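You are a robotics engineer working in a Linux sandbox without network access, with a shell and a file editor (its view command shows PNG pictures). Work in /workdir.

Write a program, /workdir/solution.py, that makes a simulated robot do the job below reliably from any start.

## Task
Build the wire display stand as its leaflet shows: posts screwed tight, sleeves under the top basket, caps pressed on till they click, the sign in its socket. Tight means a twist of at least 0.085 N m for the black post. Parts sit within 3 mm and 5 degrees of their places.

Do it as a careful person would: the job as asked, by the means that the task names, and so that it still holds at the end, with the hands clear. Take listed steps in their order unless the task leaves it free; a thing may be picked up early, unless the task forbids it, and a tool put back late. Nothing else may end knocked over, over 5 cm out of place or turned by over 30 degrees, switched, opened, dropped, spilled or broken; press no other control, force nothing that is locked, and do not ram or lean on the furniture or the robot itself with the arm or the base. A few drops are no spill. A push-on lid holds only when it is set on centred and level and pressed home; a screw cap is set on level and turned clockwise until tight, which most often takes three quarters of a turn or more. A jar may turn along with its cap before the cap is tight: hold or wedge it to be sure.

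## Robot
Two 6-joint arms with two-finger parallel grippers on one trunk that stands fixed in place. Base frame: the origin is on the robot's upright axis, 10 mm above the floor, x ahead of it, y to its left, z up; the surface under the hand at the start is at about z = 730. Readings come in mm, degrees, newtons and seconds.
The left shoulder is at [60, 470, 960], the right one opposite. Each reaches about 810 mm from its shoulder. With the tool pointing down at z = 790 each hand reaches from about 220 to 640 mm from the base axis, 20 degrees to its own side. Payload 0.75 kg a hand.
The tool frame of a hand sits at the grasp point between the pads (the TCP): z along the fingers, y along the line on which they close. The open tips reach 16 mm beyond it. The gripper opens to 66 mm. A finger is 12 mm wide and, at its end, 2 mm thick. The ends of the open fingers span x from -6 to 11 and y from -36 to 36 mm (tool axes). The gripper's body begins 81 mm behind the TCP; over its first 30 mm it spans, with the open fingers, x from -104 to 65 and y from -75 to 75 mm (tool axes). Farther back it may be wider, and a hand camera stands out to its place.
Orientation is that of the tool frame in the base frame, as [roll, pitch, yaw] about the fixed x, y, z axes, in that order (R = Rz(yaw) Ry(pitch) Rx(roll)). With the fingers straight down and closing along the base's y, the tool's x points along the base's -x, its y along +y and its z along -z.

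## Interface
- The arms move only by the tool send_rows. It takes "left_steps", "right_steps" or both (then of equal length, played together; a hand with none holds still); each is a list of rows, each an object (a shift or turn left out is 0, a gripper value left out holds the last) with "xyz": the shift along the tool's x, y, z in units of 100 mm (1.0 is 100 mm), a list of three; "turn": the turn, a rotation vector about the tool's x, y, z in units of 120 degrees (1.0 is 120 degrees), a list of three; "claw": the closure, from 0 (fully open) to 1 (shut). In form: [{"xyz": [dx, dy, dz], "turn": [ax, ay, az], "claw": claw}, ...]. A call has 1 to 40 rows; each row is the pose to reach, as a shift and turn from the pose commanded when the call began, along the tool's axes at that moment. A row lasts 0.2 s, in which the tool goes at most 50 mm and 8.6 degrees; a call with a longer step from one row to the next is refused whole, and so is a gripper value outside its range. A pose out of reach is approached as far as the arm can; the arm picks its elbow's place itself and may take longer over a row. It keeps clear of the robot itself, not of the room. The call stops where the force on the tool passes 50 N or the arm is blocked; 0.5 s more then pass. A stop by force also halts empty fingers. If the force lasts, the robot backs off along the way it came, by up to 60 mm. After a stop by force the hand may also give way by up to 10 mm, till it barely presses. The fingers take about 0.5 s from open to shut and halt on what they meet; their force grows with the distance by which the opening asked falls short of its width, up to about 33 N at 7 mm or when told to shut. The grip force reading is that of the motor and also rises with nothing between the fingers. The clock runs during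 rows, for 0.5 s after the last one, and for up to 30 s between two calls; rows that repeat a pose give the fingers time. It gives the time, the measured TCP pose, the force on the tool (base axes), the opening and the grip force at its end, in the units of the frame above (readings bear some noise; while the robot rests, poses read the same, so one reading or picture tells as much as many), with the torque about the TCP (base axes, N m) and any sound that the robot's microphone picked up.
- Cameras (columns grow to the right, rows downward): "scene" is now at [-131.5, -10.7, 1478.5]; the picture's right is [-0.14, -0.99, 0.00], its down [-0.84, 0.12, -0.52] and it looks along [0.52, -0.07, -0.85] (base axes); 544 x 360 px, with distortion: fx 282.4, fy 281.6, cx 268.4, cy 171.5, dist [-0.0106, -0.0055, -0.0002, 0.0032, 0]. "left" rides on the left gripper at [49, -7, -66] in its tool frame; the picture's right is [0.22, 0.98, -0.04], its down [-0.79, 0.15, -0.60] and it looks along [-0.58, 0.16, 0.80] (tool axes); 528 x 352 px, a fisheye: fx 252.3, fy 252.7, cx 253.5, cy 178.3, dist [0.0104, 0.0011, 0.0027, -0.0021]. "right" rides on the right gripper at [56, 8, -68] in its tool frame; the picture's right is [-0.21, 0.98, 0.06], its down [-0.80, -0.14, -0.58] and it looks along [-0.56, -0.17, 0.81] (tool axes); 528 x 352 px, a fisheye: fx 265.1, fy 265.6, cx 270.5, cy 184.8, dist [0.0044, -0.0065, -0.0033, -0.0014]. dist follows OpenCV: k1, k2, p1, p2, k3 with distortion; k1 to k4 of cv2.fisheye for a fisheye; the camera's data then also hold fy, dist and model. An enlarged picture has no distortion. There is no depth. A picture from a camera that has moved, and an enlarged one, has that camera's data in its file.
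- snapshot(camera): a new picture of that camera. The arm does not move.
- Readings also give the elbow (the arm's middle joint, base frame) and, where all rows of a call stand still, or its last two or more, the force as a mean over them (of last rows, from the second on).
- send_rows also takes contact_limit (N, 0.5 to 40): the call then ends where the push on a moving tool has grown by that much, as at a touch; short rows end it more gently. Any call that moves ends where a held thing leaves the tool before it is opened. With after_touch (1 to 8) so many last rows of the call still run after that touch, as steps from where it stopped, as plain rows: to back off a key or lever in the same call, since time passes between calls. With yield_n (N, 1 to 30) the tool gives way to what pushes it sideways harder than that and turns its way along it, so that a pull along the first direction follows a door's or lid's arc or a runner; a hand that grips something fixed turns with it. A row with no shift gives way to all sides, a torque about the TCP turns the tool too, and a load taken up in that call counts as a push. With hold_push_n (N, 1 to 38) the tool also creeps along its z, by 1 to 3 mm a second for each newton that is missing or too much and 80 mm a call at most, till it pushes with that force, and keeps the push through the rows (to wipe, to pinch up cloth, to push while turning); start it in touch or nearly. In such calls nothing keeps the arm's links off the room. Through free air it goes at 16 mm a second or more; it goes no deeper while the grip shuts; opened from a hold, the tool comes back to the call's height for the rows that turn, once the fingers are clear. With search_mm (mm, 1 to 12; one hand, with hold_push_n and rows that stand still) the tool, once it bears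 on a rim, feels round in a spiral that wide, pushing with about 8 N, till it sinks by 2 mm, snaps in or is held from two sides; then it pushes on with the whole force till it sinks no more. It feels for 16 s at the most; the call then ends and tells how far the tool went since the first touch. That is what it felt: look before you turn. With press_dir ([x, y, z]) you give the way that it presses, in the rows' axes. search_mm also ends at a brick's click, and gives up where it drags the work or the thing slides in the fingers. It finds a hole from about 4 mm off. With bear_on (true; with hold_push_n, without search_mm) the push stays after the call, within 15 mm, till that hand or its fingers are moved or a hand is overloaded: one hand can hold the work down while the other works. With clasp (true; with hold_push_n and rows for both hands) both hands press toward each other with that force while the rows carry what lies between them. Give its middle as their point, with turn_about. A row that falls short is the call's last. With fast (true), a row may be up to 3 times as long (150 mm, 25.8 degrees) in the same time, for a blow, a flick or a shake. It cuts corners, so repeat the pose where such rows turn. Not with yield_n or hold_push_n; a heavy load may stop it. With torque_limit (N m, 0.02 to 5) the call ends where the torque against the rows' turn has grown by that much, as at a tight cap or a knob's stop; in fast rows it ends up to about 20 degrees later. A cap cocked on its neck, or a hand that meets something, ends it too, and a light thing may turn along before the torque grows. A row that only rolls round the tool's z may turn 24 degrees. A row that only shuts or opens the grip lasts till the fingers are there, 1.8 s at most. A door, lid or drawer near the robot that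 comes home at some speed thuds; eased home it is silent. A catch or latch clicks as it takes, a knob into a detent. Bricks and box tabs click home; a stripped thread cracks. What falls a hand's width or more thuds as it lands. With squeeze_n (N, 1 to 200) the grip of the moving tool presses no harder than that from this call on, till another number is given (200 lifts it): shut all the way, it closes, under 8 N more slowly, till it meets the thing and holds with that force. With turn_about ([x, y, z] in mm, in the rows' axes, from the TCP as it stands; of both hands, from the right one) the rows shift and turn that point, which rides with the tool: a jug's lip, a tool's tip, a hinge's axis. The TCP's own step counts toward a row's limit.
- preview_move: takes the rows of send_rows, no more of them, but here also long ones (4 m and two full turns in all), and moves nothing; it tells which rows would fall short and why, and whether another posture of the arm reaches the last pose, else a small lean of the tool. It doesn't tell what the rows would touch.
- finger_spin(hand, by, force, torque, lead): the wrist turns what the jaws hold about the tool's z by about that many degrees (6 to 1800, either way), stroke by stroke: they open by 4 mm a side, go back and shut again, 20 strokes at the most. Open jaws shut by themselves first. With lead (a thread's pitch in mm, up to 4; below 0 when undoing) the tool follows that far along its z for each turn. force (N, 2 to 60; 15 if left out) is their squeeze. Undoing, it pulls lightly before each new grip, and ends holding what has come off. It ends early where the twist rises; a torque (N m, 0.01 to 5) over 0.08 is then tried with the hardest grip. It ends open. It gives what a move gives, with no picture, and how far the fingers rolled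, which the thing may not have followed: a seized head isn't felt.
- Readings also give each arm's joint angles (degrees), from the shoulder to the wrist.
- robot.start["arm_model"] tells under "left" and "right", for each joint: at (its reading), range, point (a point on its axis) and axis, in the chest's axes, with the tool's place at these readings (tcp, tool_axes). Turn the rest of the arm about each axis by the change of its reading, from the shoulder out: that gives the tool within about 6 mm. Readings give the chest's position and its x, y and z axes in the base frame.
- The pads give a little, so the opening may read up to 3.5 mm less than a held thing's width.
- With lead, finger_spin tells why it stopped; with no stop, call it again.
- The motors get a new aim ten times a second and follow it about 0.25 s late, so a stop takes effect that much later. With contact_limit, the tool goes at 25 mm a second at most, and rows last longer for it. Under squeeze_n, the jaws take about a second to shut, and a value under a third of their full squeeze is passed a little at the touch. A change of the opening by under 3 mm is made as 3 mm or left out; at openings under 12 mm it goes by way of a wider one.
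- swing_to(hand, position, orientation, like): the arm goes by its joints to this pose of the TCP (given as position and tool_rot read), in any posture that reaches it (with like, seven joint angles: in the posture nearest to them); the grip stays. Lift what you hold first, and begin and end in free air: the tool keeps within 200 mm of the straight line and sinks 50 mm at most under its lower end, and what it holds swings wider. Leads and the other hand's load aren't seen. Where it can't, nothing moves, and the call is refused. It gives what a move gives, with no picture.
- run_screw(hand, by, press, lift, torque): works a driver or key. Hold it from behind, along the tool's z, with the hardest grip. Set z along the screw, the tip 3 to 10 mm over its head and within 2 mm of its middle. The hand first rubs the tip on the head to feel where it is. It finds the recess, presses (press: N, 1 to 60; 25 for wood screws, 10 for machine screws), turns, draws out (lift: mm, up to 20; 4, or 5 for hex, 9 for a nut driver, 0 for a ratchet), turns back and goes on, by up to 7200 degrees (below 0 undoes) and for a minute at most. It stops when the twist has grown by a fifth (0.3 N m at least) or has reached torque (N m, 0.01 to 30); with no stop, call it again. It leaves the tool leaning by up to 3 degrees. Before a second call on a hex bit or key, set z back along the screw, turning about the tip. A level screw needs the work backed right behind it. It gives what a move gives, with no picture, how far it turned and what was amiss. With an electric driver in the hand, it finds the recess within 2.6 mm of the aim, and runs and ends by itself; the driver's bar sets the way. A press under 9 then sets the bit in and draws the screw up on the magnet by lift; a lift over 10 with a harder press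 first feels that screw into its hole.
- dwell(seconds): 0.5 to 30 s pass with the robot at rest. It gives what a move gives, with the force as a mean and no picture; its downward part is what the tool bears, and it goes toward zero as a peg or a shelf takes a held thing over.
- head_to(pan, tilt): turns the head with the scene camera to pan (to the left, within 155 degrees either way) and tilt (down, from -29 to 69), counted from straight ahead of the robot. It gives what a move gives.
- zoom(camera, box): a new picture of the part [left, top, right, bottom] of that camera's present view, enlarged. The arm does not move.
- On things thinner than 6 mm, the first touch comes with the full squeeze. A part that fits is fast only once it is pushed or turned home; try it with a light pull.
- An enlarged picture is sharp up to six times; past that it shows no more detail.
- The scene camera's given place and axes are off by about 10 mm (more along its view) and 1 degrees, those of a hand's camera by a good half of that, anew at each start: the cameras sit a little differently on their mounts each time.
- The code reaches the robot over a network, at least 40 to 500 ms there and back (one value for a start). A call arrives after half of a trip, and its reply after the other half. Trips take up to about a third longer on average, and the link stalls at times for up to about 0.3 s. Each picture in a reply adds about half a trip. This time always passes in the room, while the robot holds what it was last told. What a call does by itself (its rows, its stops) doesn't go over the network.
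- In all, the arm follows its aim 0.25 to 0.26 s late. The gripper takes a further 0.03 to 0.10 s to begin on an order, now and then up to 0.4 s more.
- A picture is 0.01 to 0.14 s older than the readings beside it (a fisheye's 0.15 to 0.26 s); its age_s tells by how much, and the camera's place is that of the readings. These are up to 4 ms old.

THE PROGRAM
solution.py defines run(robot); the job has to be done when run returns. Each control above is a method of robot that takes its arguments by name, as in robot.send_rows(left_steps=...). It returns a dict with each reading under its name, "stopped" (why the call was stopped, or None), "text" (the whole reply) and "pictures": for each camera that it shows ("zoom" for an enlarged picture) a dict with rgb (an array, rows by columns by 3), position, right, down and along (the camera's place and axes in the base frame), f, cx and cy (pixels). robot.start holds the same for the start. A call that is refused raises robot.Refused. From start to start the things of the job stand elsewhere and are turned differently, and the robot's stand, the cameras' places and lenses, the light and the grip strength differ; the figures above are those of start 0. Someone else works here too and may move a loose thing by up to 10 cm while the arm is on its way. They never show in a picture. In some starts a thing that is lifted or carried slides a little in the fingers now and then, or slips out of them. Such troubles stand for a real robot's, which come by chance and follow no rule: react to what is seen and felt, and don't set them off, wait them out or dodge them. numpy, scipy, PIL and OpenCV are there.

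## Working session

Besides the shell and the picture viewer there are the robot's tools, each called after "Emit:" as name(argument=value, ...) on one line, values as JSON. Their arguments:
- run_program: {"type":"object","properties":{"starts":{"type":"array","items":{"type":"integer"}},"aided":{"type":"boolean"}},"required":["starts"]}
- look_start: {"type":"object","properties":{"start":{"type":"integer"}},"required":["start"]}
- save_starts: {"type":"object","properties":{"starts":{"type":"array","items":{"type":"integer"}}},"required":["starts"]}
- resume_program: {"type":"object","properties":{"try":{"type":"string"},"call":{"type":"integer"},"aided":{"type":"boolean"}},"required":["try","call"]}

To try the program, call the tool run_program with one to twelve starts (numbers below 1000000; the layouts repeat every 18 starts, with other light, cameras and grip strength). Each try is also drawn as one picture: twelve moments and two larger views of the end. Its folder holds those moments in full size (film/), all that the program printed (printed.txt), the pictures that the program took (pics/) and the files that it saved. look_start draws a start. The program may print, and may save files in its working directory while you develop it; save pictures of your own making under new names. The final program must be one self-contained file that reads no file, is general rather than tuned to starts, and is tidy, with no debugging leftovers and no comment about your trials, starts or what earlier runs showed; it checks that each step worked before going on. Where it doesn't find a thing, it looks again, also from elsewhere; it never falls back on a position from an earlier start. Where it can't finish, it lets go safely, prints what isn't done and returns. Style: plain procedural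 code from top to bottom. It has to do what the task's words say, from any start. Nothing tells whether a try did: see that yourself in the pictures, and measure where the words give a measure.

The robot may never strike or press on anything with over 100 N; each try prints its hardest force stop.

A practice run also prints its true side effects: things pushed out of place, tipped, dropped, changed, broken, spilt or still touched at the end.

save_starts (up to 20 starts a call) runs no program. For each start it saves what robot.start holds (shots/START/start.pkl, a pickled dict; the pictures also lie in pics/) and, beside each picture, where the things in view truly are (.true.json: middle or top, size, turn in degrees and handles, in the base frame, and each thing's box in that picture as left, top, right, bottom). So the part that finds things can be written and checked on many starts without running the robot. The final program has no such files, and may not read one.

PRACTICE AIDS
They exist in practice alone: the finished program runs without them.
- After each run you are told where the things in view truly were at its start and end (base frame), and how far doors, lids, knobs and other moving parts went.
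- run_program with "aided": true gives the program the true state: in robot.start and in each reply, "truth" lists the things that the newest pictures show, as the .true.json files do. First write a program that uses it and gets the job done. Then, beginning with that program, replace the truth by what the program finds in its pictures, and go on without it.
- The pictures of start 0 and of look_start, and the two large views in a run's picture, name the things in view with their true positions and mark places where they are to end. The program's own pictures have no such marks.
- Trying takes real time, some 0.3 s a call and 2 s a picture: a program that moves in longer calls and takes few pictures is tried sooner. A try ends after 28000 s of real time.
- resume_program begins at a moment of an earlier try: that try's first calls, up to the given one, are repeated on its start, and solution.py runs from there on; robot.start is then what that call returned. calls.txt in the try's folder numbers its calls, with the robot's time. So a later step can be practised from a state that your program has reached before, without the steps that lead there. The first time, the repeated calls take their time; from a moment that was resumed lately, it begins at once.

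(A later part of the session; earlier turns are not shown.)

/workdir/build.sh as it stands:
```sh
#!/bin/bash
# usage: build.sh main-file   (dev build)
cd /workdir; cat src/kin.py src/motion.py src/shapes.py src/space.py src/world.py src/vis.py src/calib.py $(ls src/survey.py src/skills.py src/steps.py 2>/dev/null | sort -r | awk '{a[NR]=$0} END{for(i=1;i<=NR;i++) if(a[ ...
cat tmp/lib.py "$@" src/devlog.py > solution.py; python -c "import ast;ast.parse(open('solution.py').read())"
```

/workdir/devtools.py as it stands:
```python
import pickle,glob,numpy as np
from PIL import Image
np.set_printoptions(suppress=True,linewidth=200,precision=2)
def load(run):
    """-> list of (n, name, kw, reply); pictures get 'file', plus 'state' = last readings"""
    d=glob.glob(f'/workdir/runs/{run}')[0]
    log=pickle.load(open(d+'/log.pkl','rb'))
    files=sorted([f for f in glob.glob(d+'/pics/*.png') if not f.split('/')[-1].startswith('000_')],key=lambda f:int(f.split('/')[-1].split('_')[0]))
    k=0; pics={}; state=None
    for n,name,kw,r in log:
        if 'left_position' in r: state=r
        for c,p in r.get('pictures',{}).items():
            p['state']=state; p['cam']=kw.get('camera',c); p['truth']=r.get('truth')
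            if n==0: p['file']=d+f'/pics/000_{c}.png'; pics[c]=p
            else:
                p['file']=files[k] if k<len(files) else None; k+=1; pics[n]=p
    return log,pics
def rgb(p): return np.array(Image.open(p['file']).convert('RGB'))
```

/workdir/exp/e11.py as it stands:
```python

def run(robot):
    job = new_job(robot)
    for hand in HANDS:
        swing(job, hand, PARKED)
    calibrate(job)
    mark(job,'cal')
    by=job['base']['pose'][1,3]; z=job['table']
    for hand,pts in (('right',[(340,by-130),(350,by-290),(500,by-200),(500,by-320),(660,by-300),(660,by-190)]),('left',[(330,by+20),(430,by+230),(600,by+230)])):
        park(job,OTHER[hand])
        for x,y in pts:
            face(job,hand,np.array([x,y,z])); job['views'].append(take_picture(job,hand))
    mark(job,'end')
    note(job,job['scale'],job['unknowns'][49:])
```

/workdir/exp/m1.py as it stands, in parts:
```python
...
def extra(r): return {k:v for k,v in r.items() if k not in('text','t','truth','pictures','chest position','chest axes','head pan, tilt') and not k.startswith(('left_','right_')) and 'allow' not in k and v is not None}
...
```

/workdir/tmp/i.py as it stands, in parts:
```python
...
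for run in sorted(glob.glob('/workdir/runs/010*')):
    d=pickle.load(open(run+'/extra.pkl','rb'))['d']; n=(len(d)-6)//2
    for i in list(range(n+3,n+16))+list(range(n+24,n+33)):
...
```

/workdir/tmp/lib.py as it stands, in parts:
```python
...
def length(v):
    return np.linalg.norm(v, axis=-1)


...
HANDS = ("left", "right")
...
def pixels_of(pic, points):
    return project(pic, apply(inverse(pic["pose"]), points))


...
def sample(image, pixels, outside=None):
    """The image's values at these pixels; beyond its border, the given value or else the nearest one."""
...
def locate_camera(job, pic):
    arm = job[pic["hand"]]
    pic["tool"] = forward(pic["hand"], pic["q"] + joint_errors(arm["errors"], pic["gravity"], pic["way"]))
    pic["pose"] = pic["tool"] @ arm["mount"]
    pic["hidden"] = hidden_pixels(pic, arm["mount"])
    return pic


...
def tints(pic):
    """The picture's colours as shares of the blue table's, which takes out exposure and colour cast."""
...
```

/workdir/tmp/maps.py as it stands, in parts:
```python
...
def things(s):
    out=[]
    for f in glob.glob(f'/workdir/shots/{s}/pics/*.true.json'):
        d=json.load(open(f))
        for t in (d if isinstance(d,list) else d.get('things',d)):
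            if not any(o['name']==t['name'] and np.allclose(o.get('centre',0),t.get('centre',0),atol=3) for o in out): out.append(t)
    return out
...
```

View /workdir/tmp/s1.png

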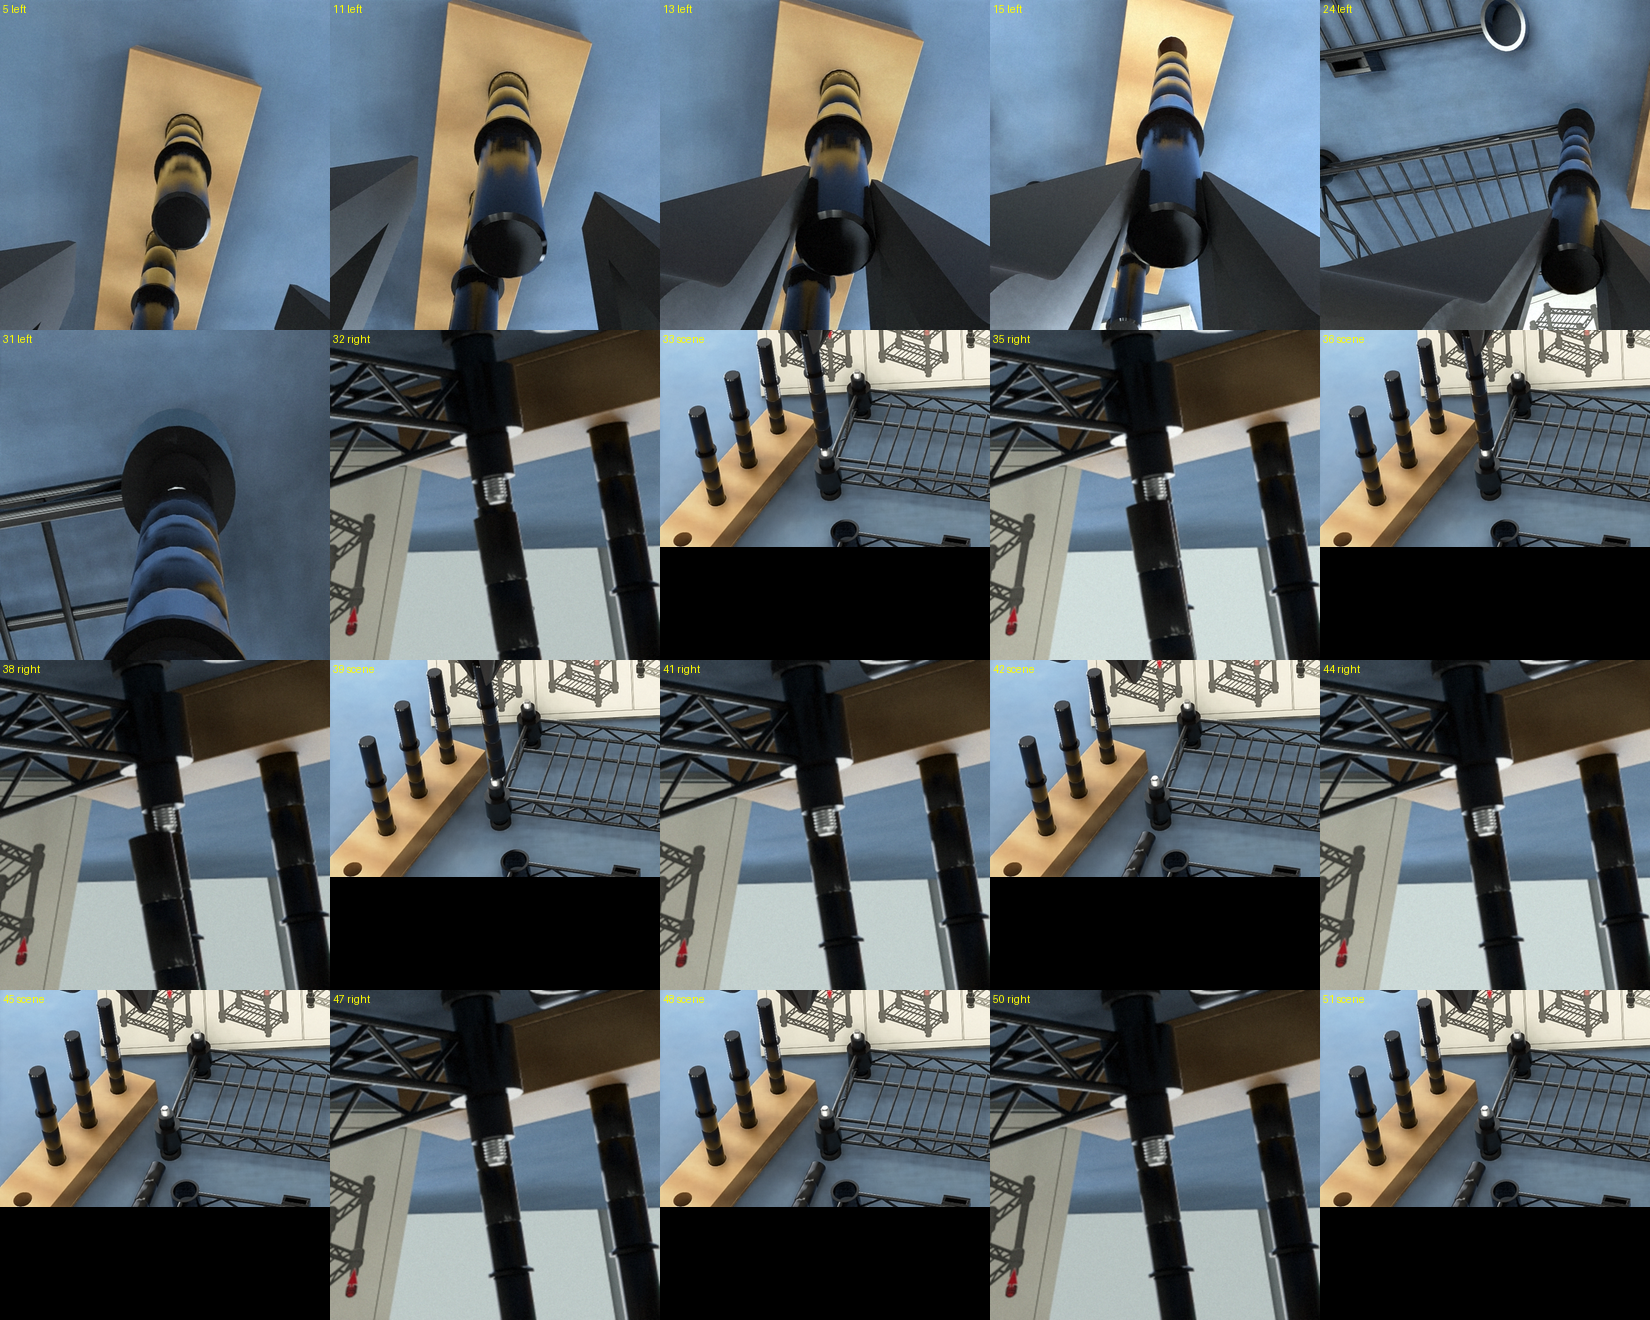

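View /workdir/tmp/s.png

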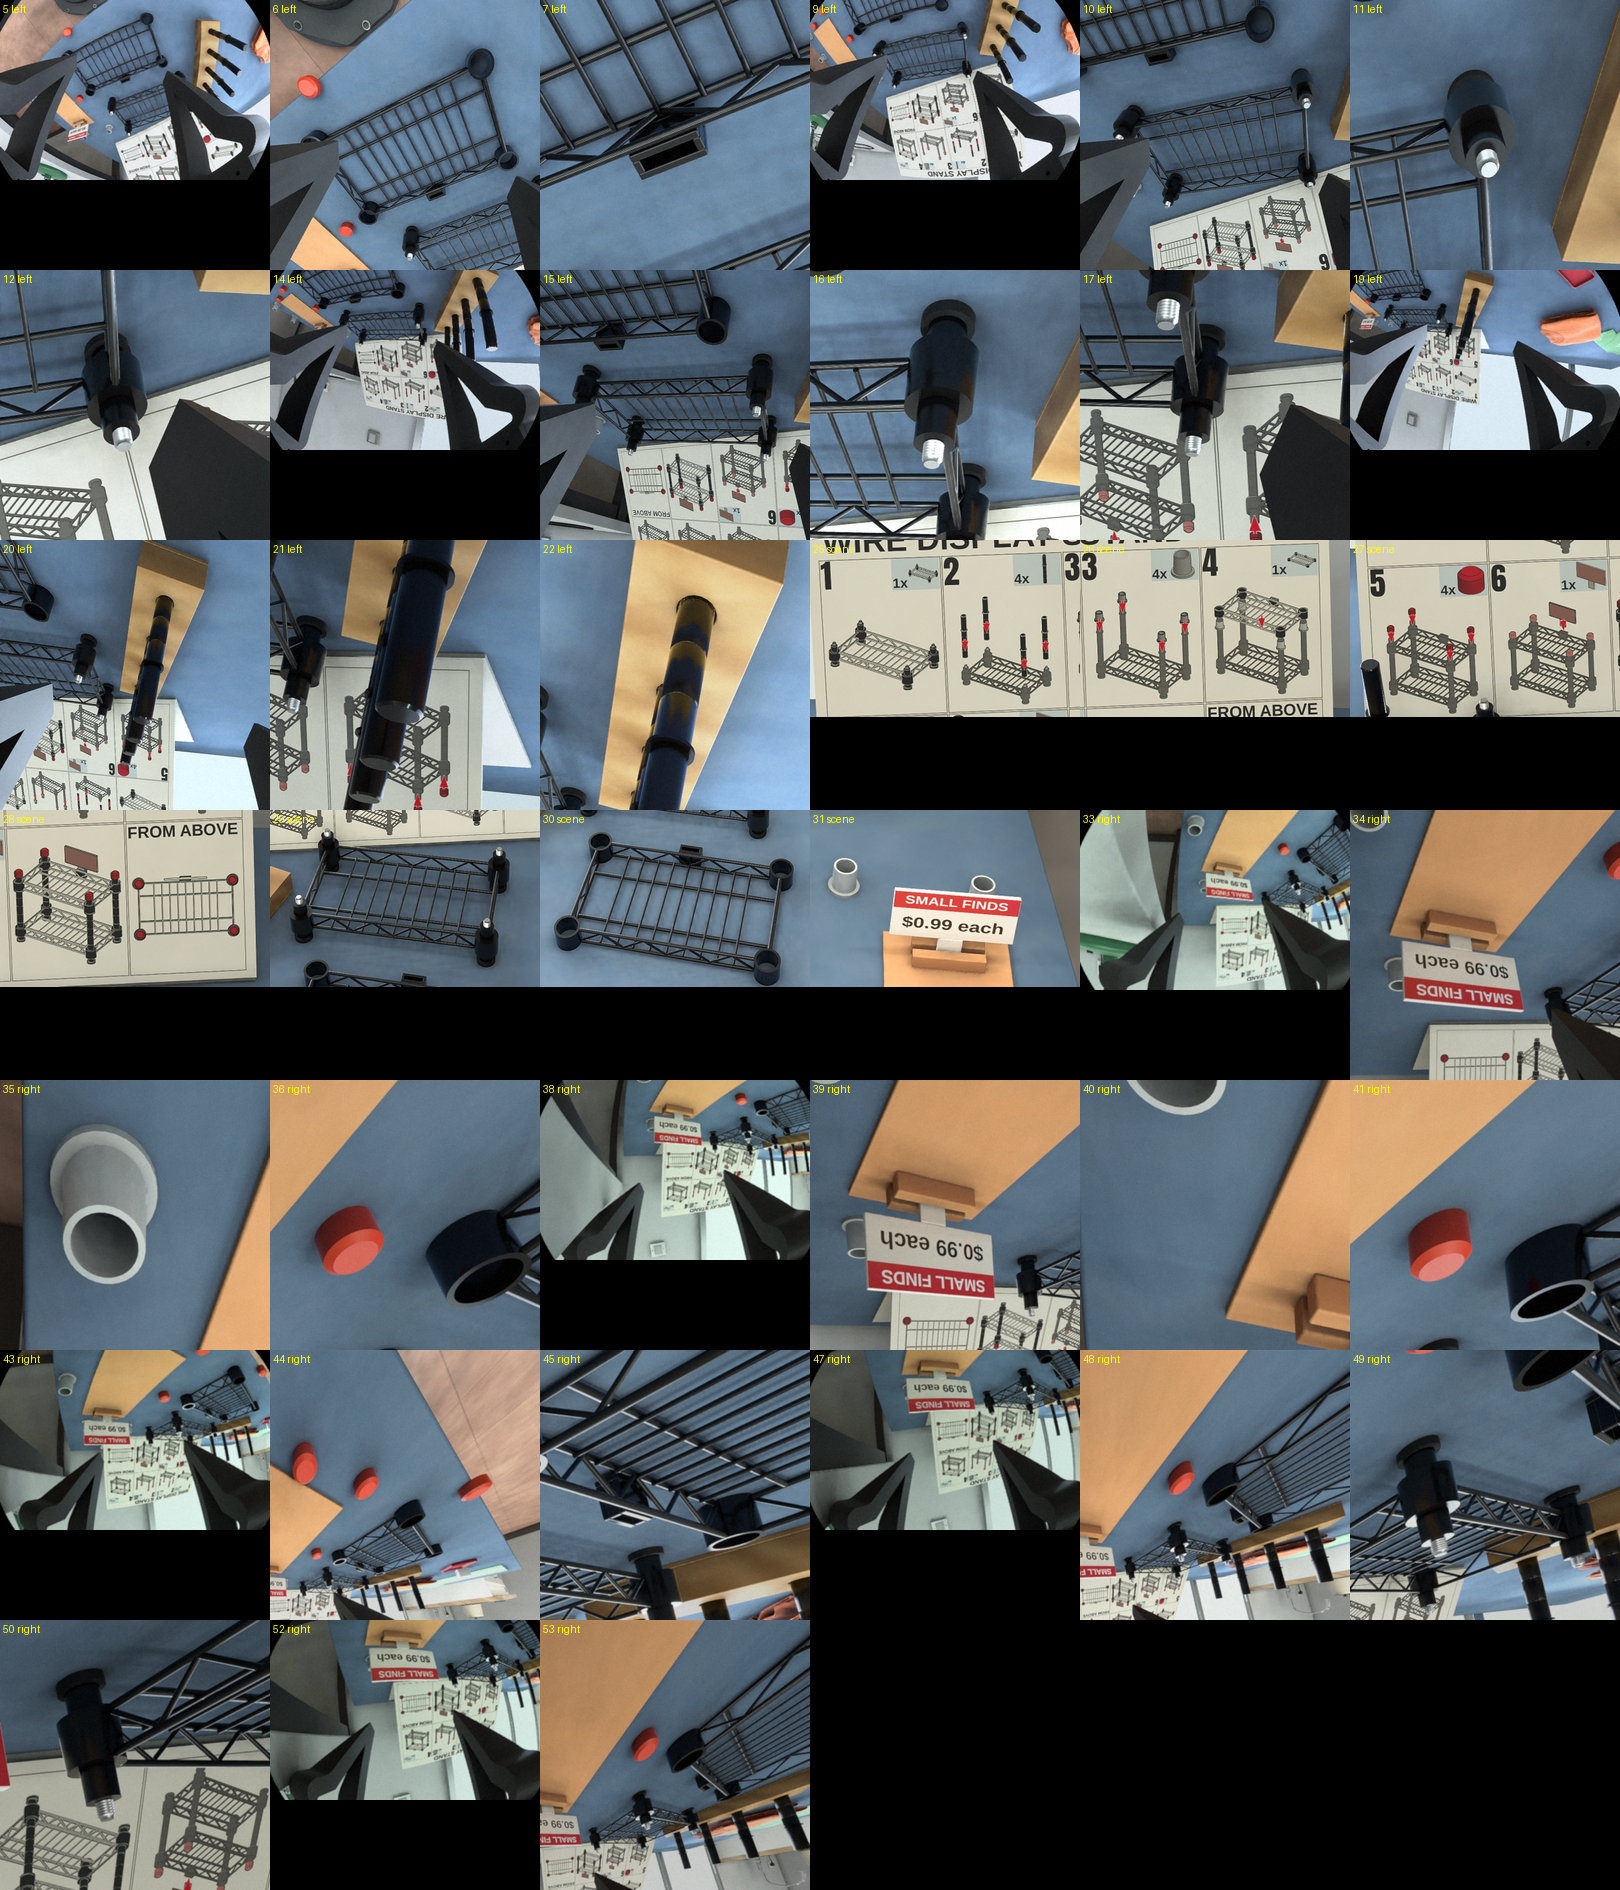

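```bash
cd /workdir && python - <<'E'
import sys; sys.path.insert(0,'tmp')
from maps import things
import numpy as np
for s in range(18):
    T=things(s)
    g=lambda n:[t for t in T if t['name']==n]
    f=lambda t:'(%d,%d,%d)'%(t['centre'][0],t['centre'][1],t['yaw'])
    print(s,'B',*[f(t) for t in g('stand base')],'K',*[f(t) for t in g('top basket')],'S',*[f(t) for t in g('price sign')],'H',*[f(t) for t in g('post holder')], 'sz',[t['size'] for t in g('price sign')])
print(things(0)[0])
E
```

```text
0 B (617,105,-95) K (435,87,-96) S (579,-163,-92) H (550,306,-109) sz [[96.0, 4.0, 73.0]]
1 B (626,73,-102) K (462,99,-101) S (552,-181,-109) H sz [[97.0, 4.0, 74.0]]
2 B (644,149,-80) K (458,157,-90) S (548,-42,-78) H (588,393,-108) sz [[99.0, 4.0, 75.0]]
3 B (589,101,78) K (398,102,-86) S (513,-143,-97) H sz [[95.0, 4.0, 72.0]]
4 B (592,39,-95) K (394,22,-87) S (527,-217,-93) H sz [[96.0, 4.0, 73.0]]
5 B (605,-51,-80) K (426,-1,-77) S (542,-268,-100) H sz [[96.0, 4.0, 73.0]]
6 B (602,71,-87) K (431,77,100) S (576,-156,-103) H sz [[95.0, 4.0, 72.0]]
7 B (601,92,-78) K (435,39,-86) S (539,-153,-83) H sz [[94.0, 4.0, 72.0]]
8 B (624,-133,-98) K (451,-103,-94) S (555,-322,-98) H (521,80,-103) sz [[95.0, 4.0, 73.0]]
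9 B (607,82,-79) K (425,115,-95) S (528,-160,-102) H sz [[95.0, 4.0, 72.0]]
10 B (595,23,-90) K (415,7,-85) S (561,-214,-81) H (536,240,-112) sz [[97.0, 4.0, 74.0]]
11 B (605,48,-69) K (437,-24,-80) S (564,-195,-82) H sz [[93.0, 4.0, 70.0]]
12 B (595,123,-111) K (408,116,-96) S (523,-126,-104) H (531,309,-74) sz [[93.0, 4.0, 71.0]]
13 B (614,131,-88) K (449,120,-89) S (547,-102,-94) H (506,356,-123) sz [[97.0, 4.0, 73.0]]
14 B (620,67,-92) K (452,80,-96) S (565,-192,-105) H sz [[99.0, 4.0, 75.0]]
15 B (601,73,-87) K (414,76,-96) S (552,-131,-91) H sz [[99.0, 4.0, 75.0]]
16 B (618,-111,-110) K (450,-95,-103) S (529,-288,-90) H sz [[93.0, 4.0, 71.0]]
17 B (577,52,-85) K (389,58,88) S (544,-185,-95) H sz [[97.0, 4.0, 74.0]]
{'name': 'stand base', 'centre': [617.0, 105.0, 762.0], 'size': [239.0, 142.0, 64.0], 'yaw': -95.0, 'tilt': 0, 'foot_top_z': [730.0, 795.0], 'box': [167, 83, 238, 125]}
```

```bash
cd /workdir
cat > off.py <<'E'
import os; os.environ['OMP_NUM_THREADS']='1'
import sys,pickle,zlib,glob,time,json
sys.path.insert(0,'/workdir/tmp')
import devtools, lib
from lib import *
from PIL import Image
np.set_printoptions(suppress=True,linewidth=200,precision=2,legacy='1.25')
lib.note=lambda job,*a: print(*['%.2f'%w if isinstance(w,(float,np.floating)) else w for w in a]) if job.get('verbose',1) else None
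def load_job(run,mark=None,views=True):
    d=glob.glob(f'/workdir/runs/{run}')[0]
    ex=pickle.load(open(d+'/extra.pkl','rb'))
    n,blob=ex['marks'][mark or list(ex['marks'])[-1]]
    job=pickle.loads(zlib.decompress(blob)); job['views']=[]; job['n']=n
    for h in HANDS: job[h]['lens']['rgb']=np.zeros(job[h]['lens']['shape'],np.uint8)
    log,files=devtools.load(run)
    job['log']=log; job['ex']=ex
    def pic(k):
        p=dict(ex['pics'][k]); p['rgb']=devtools.rgb(files[k]); return locate_camera(job,p)
    job['pic']=pic
    if views: job['views']=[pic(k) for k,p in ex['pics'].items() if p.get('model')=='fisheye' and k<=n]
    return job
def truths(job,upto=None):
    out=[]
    for n,name,kw,r in job['log']:
        if upto and n>upto: break
        for t in r.get('truth') or []:
            if 'centre' in t and not any(o['name']==t['name'] and np.allclose(o['centre'],t['centre'],atol=3) for o in out): out.append(t)
    return out
def save(ims,cols=3,name='/workdir/tmp/s.png',w=None):
    ims=[np.dstack([i]*3) if i.ndim==2 else i for i in ims]
    ims=[np.clip(i*255,0,255).astype(np.uint8) if i.dtype!=np.uint8 else i for i in ims]
    if w: ims=[cv2.resize(i,(w,int(i.shape[0]*w/i.shape[1])),interpolation=cv2.INTER_AREA) for i in ims]
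    h=max(i.shape[0] for i in ims); w=max(i.shape[1] for i in ims)
    W=np.zeros((h*((len(ims)+cols-1)//cols),w*cols,3),np.uint8)
    for j,i in enumerate(ims): W[j//cols*h:,j%cols*w:][:i.shape[0],:i.shape[1]]=i
    Image.fromarray(W).save(name)
def overlay(p,last=None):
    im=p['rgb'].copy()
    for px,good,sw in p.get('dbg',[])[-(last or 99):]:
        for q,g in zip(px,good): cv2.circle(im,(int(q[0]*8),int(q[1]*8)),8,(0,255,0) if g else (255,0,255),-1,shift=3)
    cv2.putText(im,'%d %s'%(p['n'],p['hand'][0]),(4,20),0,0.7,(255,255,0),2)
    return im
E
cat > tmp/t2.py <<'E'
from off import *
for run in ('020_start0','020_start1'):
    job=load_job(run); T=truths(job)
    off=job['base']['pose'][:3,3]-[t for t in T if t['name']=='stand base'][0]['centre']; off[2]=0
    for name,d in (('post cap',(0,0,2)),('tapered sleeve',(0,0,-6)),('cork parts board',(-30,0,-4)),('post holder',(0,20,15)),('price sign',(0,38,31)),('price sign',(0,0,-6)),('black post',(0,0,65)),('black post',(0,0,0)),('top basket',(85,0,-11)),('top basket',(-250,-200,-11))):
        v=[]
        for t in T:
            if t['name']!=name: continue
            for p in job['views']:
                px=pixels_of(p,np.array(t['centre'])+off+d)
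                if sample(p['hidden'],px,255)==0: v.append(sample(tints(p),px))
        v=np.log(v); f=np.stack([v[:,0]-v[:,2],v[:,0]-v[:,1],v[:,1]-v[:,2],v[:,1]],1)
        print(name[:12].ljust(12),len(v),'r/b',np.percentile(f[:,0],[15,50,85]),'r/g',np.percentile(f[:,1],[15,50,85]),'g/b',np.percentile(f[:,2],[15,50,85]),'g',np.percentile(f[:,3],[15,50,85]))
E
PYTHONPATH=. python tmp/t2.py
```

```text
Traceback (most recent call last):
  File "/workdir/tmp/t2.py", line 1, in <module>
    from off import *
  File "/workdir/off.py", line 4, in <module>
    import devtools, lib
  File "/workdir/tmp/lib.py", line 5, in <module>
    import cv2
ModuleNotFoundError: No module named 'cv2'
```

```bash
cd /workdir && echo $PYTHONPATH; cp off.py tmp/off.py && rm off.py && sed -i "s#sys.path.insert(0,'/workdir/tmp')#sys.path.insert(0,'/workdir')#" tmp/off.py && python tmp/t2.py
```

```text
post cap     70 r/b [1.42 1.56 1.64] r/g [1.   1.1  1.15] g/b [0.4  0.46 0.5 ] g [-0.32 -0.23 -0.08]
tapered slee 60 r/b [0.28 0.31 0.35] r/g [0.13 0.15 0.17] g/b [0.14 0.16 0.18] g [0.01 0.12 0.24]
cork parts b 17 r/b [0.96 1.   1.03] r/g [0.46 0.47 0.48] g/b [0.5  0.53 0.55] g [0.36 0.42 0.46]
post holder  19 r/b [0.6  0.93 0.98] r/g [0.29 0.39 0.41] g/b [0.31 0.53 0.58] g [-0.29  0.31  0.4 ]
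price sign   15 r/b [0.8  0.92 0.97] r/g [0.61 0.7  0.78] g/b [0.16 0.21 0.25] g [-0.08  0.02  0.23]
price sign   14 r/b [0.47 0.5  0.53] r/g [0.23 0.25 0.28] g/b [0.23 0.24 0.26] g [0.4  0.48 0.49]
black post   65 r/b [0.2  0.28 0.41] r/g [0.09 0.16 0.22] g/b [0.08 0.13 0.19] g [-1.58 -1.36 -1.02]
black post   72 r/b [0.28 0.62 1.05] r/g [0.14 0.32 0.4 ] g/b [0.15 0.3  0.65] g [-1.68 -1.49 -0.99]
top basket   26 r/b [0.01 0.03 0.15] r/g [0.   0.02 0.07] g/b [-0.    0.01  0.1 ] g [-0.65 -0.07 -0.02]
top basket   6 r/b [0.64 0.72 0.75] r/g [0.35 0.41 0.42] g/b [0.28 0.3  0.32] g [-0.31  0.18  0.35]
post cap     48 r/b [1.28 1.49 1.59] r/g [1.22 1.3  1.38] g/b [0.03 0.21 0.22] g [-0.64 -0.52 -0.43]
tapered slee 59 r/b [0.26 0.28 0.31] r/g [0.06 0.08 0.09] g/b [0.19 0.21 0.23] g [0.03 0.3  0.49]
cork parts b 16 r/b [1.02 1.08 1.11] r/g [0.32 0.32 0.35] g/b [0.67 0.76 0.79] g [0.54 0.58 0.6 ]
post holder  15 r/b [0.78 0.85 0.9 ] r/g [0.33 0.35 0.38] g/b [0.43 0.46 0.56] g [-1.15  0.4   0.5 ]
price sign   19 r/b [0.44 0.78 1.02] r/g [0.17 0.55 0.69] g/b [0.23 0.28 0.35] g [0.19 0.46 0.89]
price sign   16 r/b [0.41 0.42 0.44] r/g [0.14 0.15 0.17] g/b [0.24 0.27 0.29] g [0.71 0.79 0.86]
black post   53 r/b [0.22 0.32 0.47] r/g [0.08 0.14 0.25] g/b [0.13 0.2  0.27] g [-1.49 -1.38 -1.14]
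black post   60 r/b [0.32 0.48 0.79] r/g [0.14 0.21 0.35] g/b [0.18 0.28 0.45] g [-1.44 -1.23 -0.81]
top basket   24 r/b [0.01 0.02 0.19] r/g [-0.01  0.01  0.07] g/b [0.01 0.03 0.13] g [-0.6  -0.24 -0.15]
top basket   4 r/b [0.5  0.71 0.72] r/g [0.22 0.38 0.4 ] g/b [0.27 0.31 0.34] g [-0.08  0.14  0.23]
```

```bash
cd /workdir && cat > src/survey.py <<'E'


# ---------------------------------------------------------------- finding the parts

CELL = 3.0
PLAN = np.stack(np.meshgrid(np.arange(230, 800, CELL), np.arange(-620, 620, CELL), indexing="ij"), -1)
BLUE, GREY, RED, DARK = range(4)


def colour_masks(pic):
    if "masks" not in pic:
        red, green, blue = np.moveaxis(np.log(tints(pic)), -1, 0)
        pic["masks"] = np.stack([(np.abs(red - blue) < 0.13) & (np.abs(green) < 0.5),
                                 (red - blue > 0.16) & (red - blue < 0.58) & (green > -0.45),
                                 (red - green > 0.62) & (red > -0.3), green < -0.8], -1).astype(np.float32)
    return pic["masks"]


def plan_view(job, views, height):
    """For each cell of the plan at this height, the share of the views that show each colour there."""
    points = np.insert(PLAN, 2, job["table"] + height, axis=-1).astype(np.float32)
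    total, weights = 0.0, 0.0
    for pic in views:
        pixels = pixels_of(pic, points)
        weight = (sample(pic["hidden"], pixels, 255) == 0) * (300 / length(points - pic["pose"][:3, 3])) ** 3
        total, weights = total + sample(colour_masks(pic), pixels) * weight[..., None], weights + weight
    return (total / (weights[..., None] + 0.2)).astype(np.float32)
E
./build.sh exp/e11.py; cat > tmp/t2.py <<'E'
from off import *
ims=[]
for run in ('020_start0','020_start1'):
    job=load_job(run); t=time.time()
    g=plan_view(job,job['views'],0); a=plan_view(job,job['views'],9); b=plan_view(job,job['views'],20); c=plan_view(job,job['views'],70); d=plan_view(job,job['views'],140); e=plan_view(job,job['views'],100)
    print(time.time()-t)
    ims+=[g[...,0],np.dstack([a[...,2],np.minimum(a[...,1],b[...,1]),0*a[...,1]]),np.dstack([c[...,2],np.minimum(d,e)[...,3],np.minimum(d,e)[...,3]])]
save([cv2.resize(i[::-1,::-1],None,fx=1.3,fy=1.3) for i in ims])
E
python tmp/t2.py
```

```text
1.4476349353790283
1.517836570739746
```

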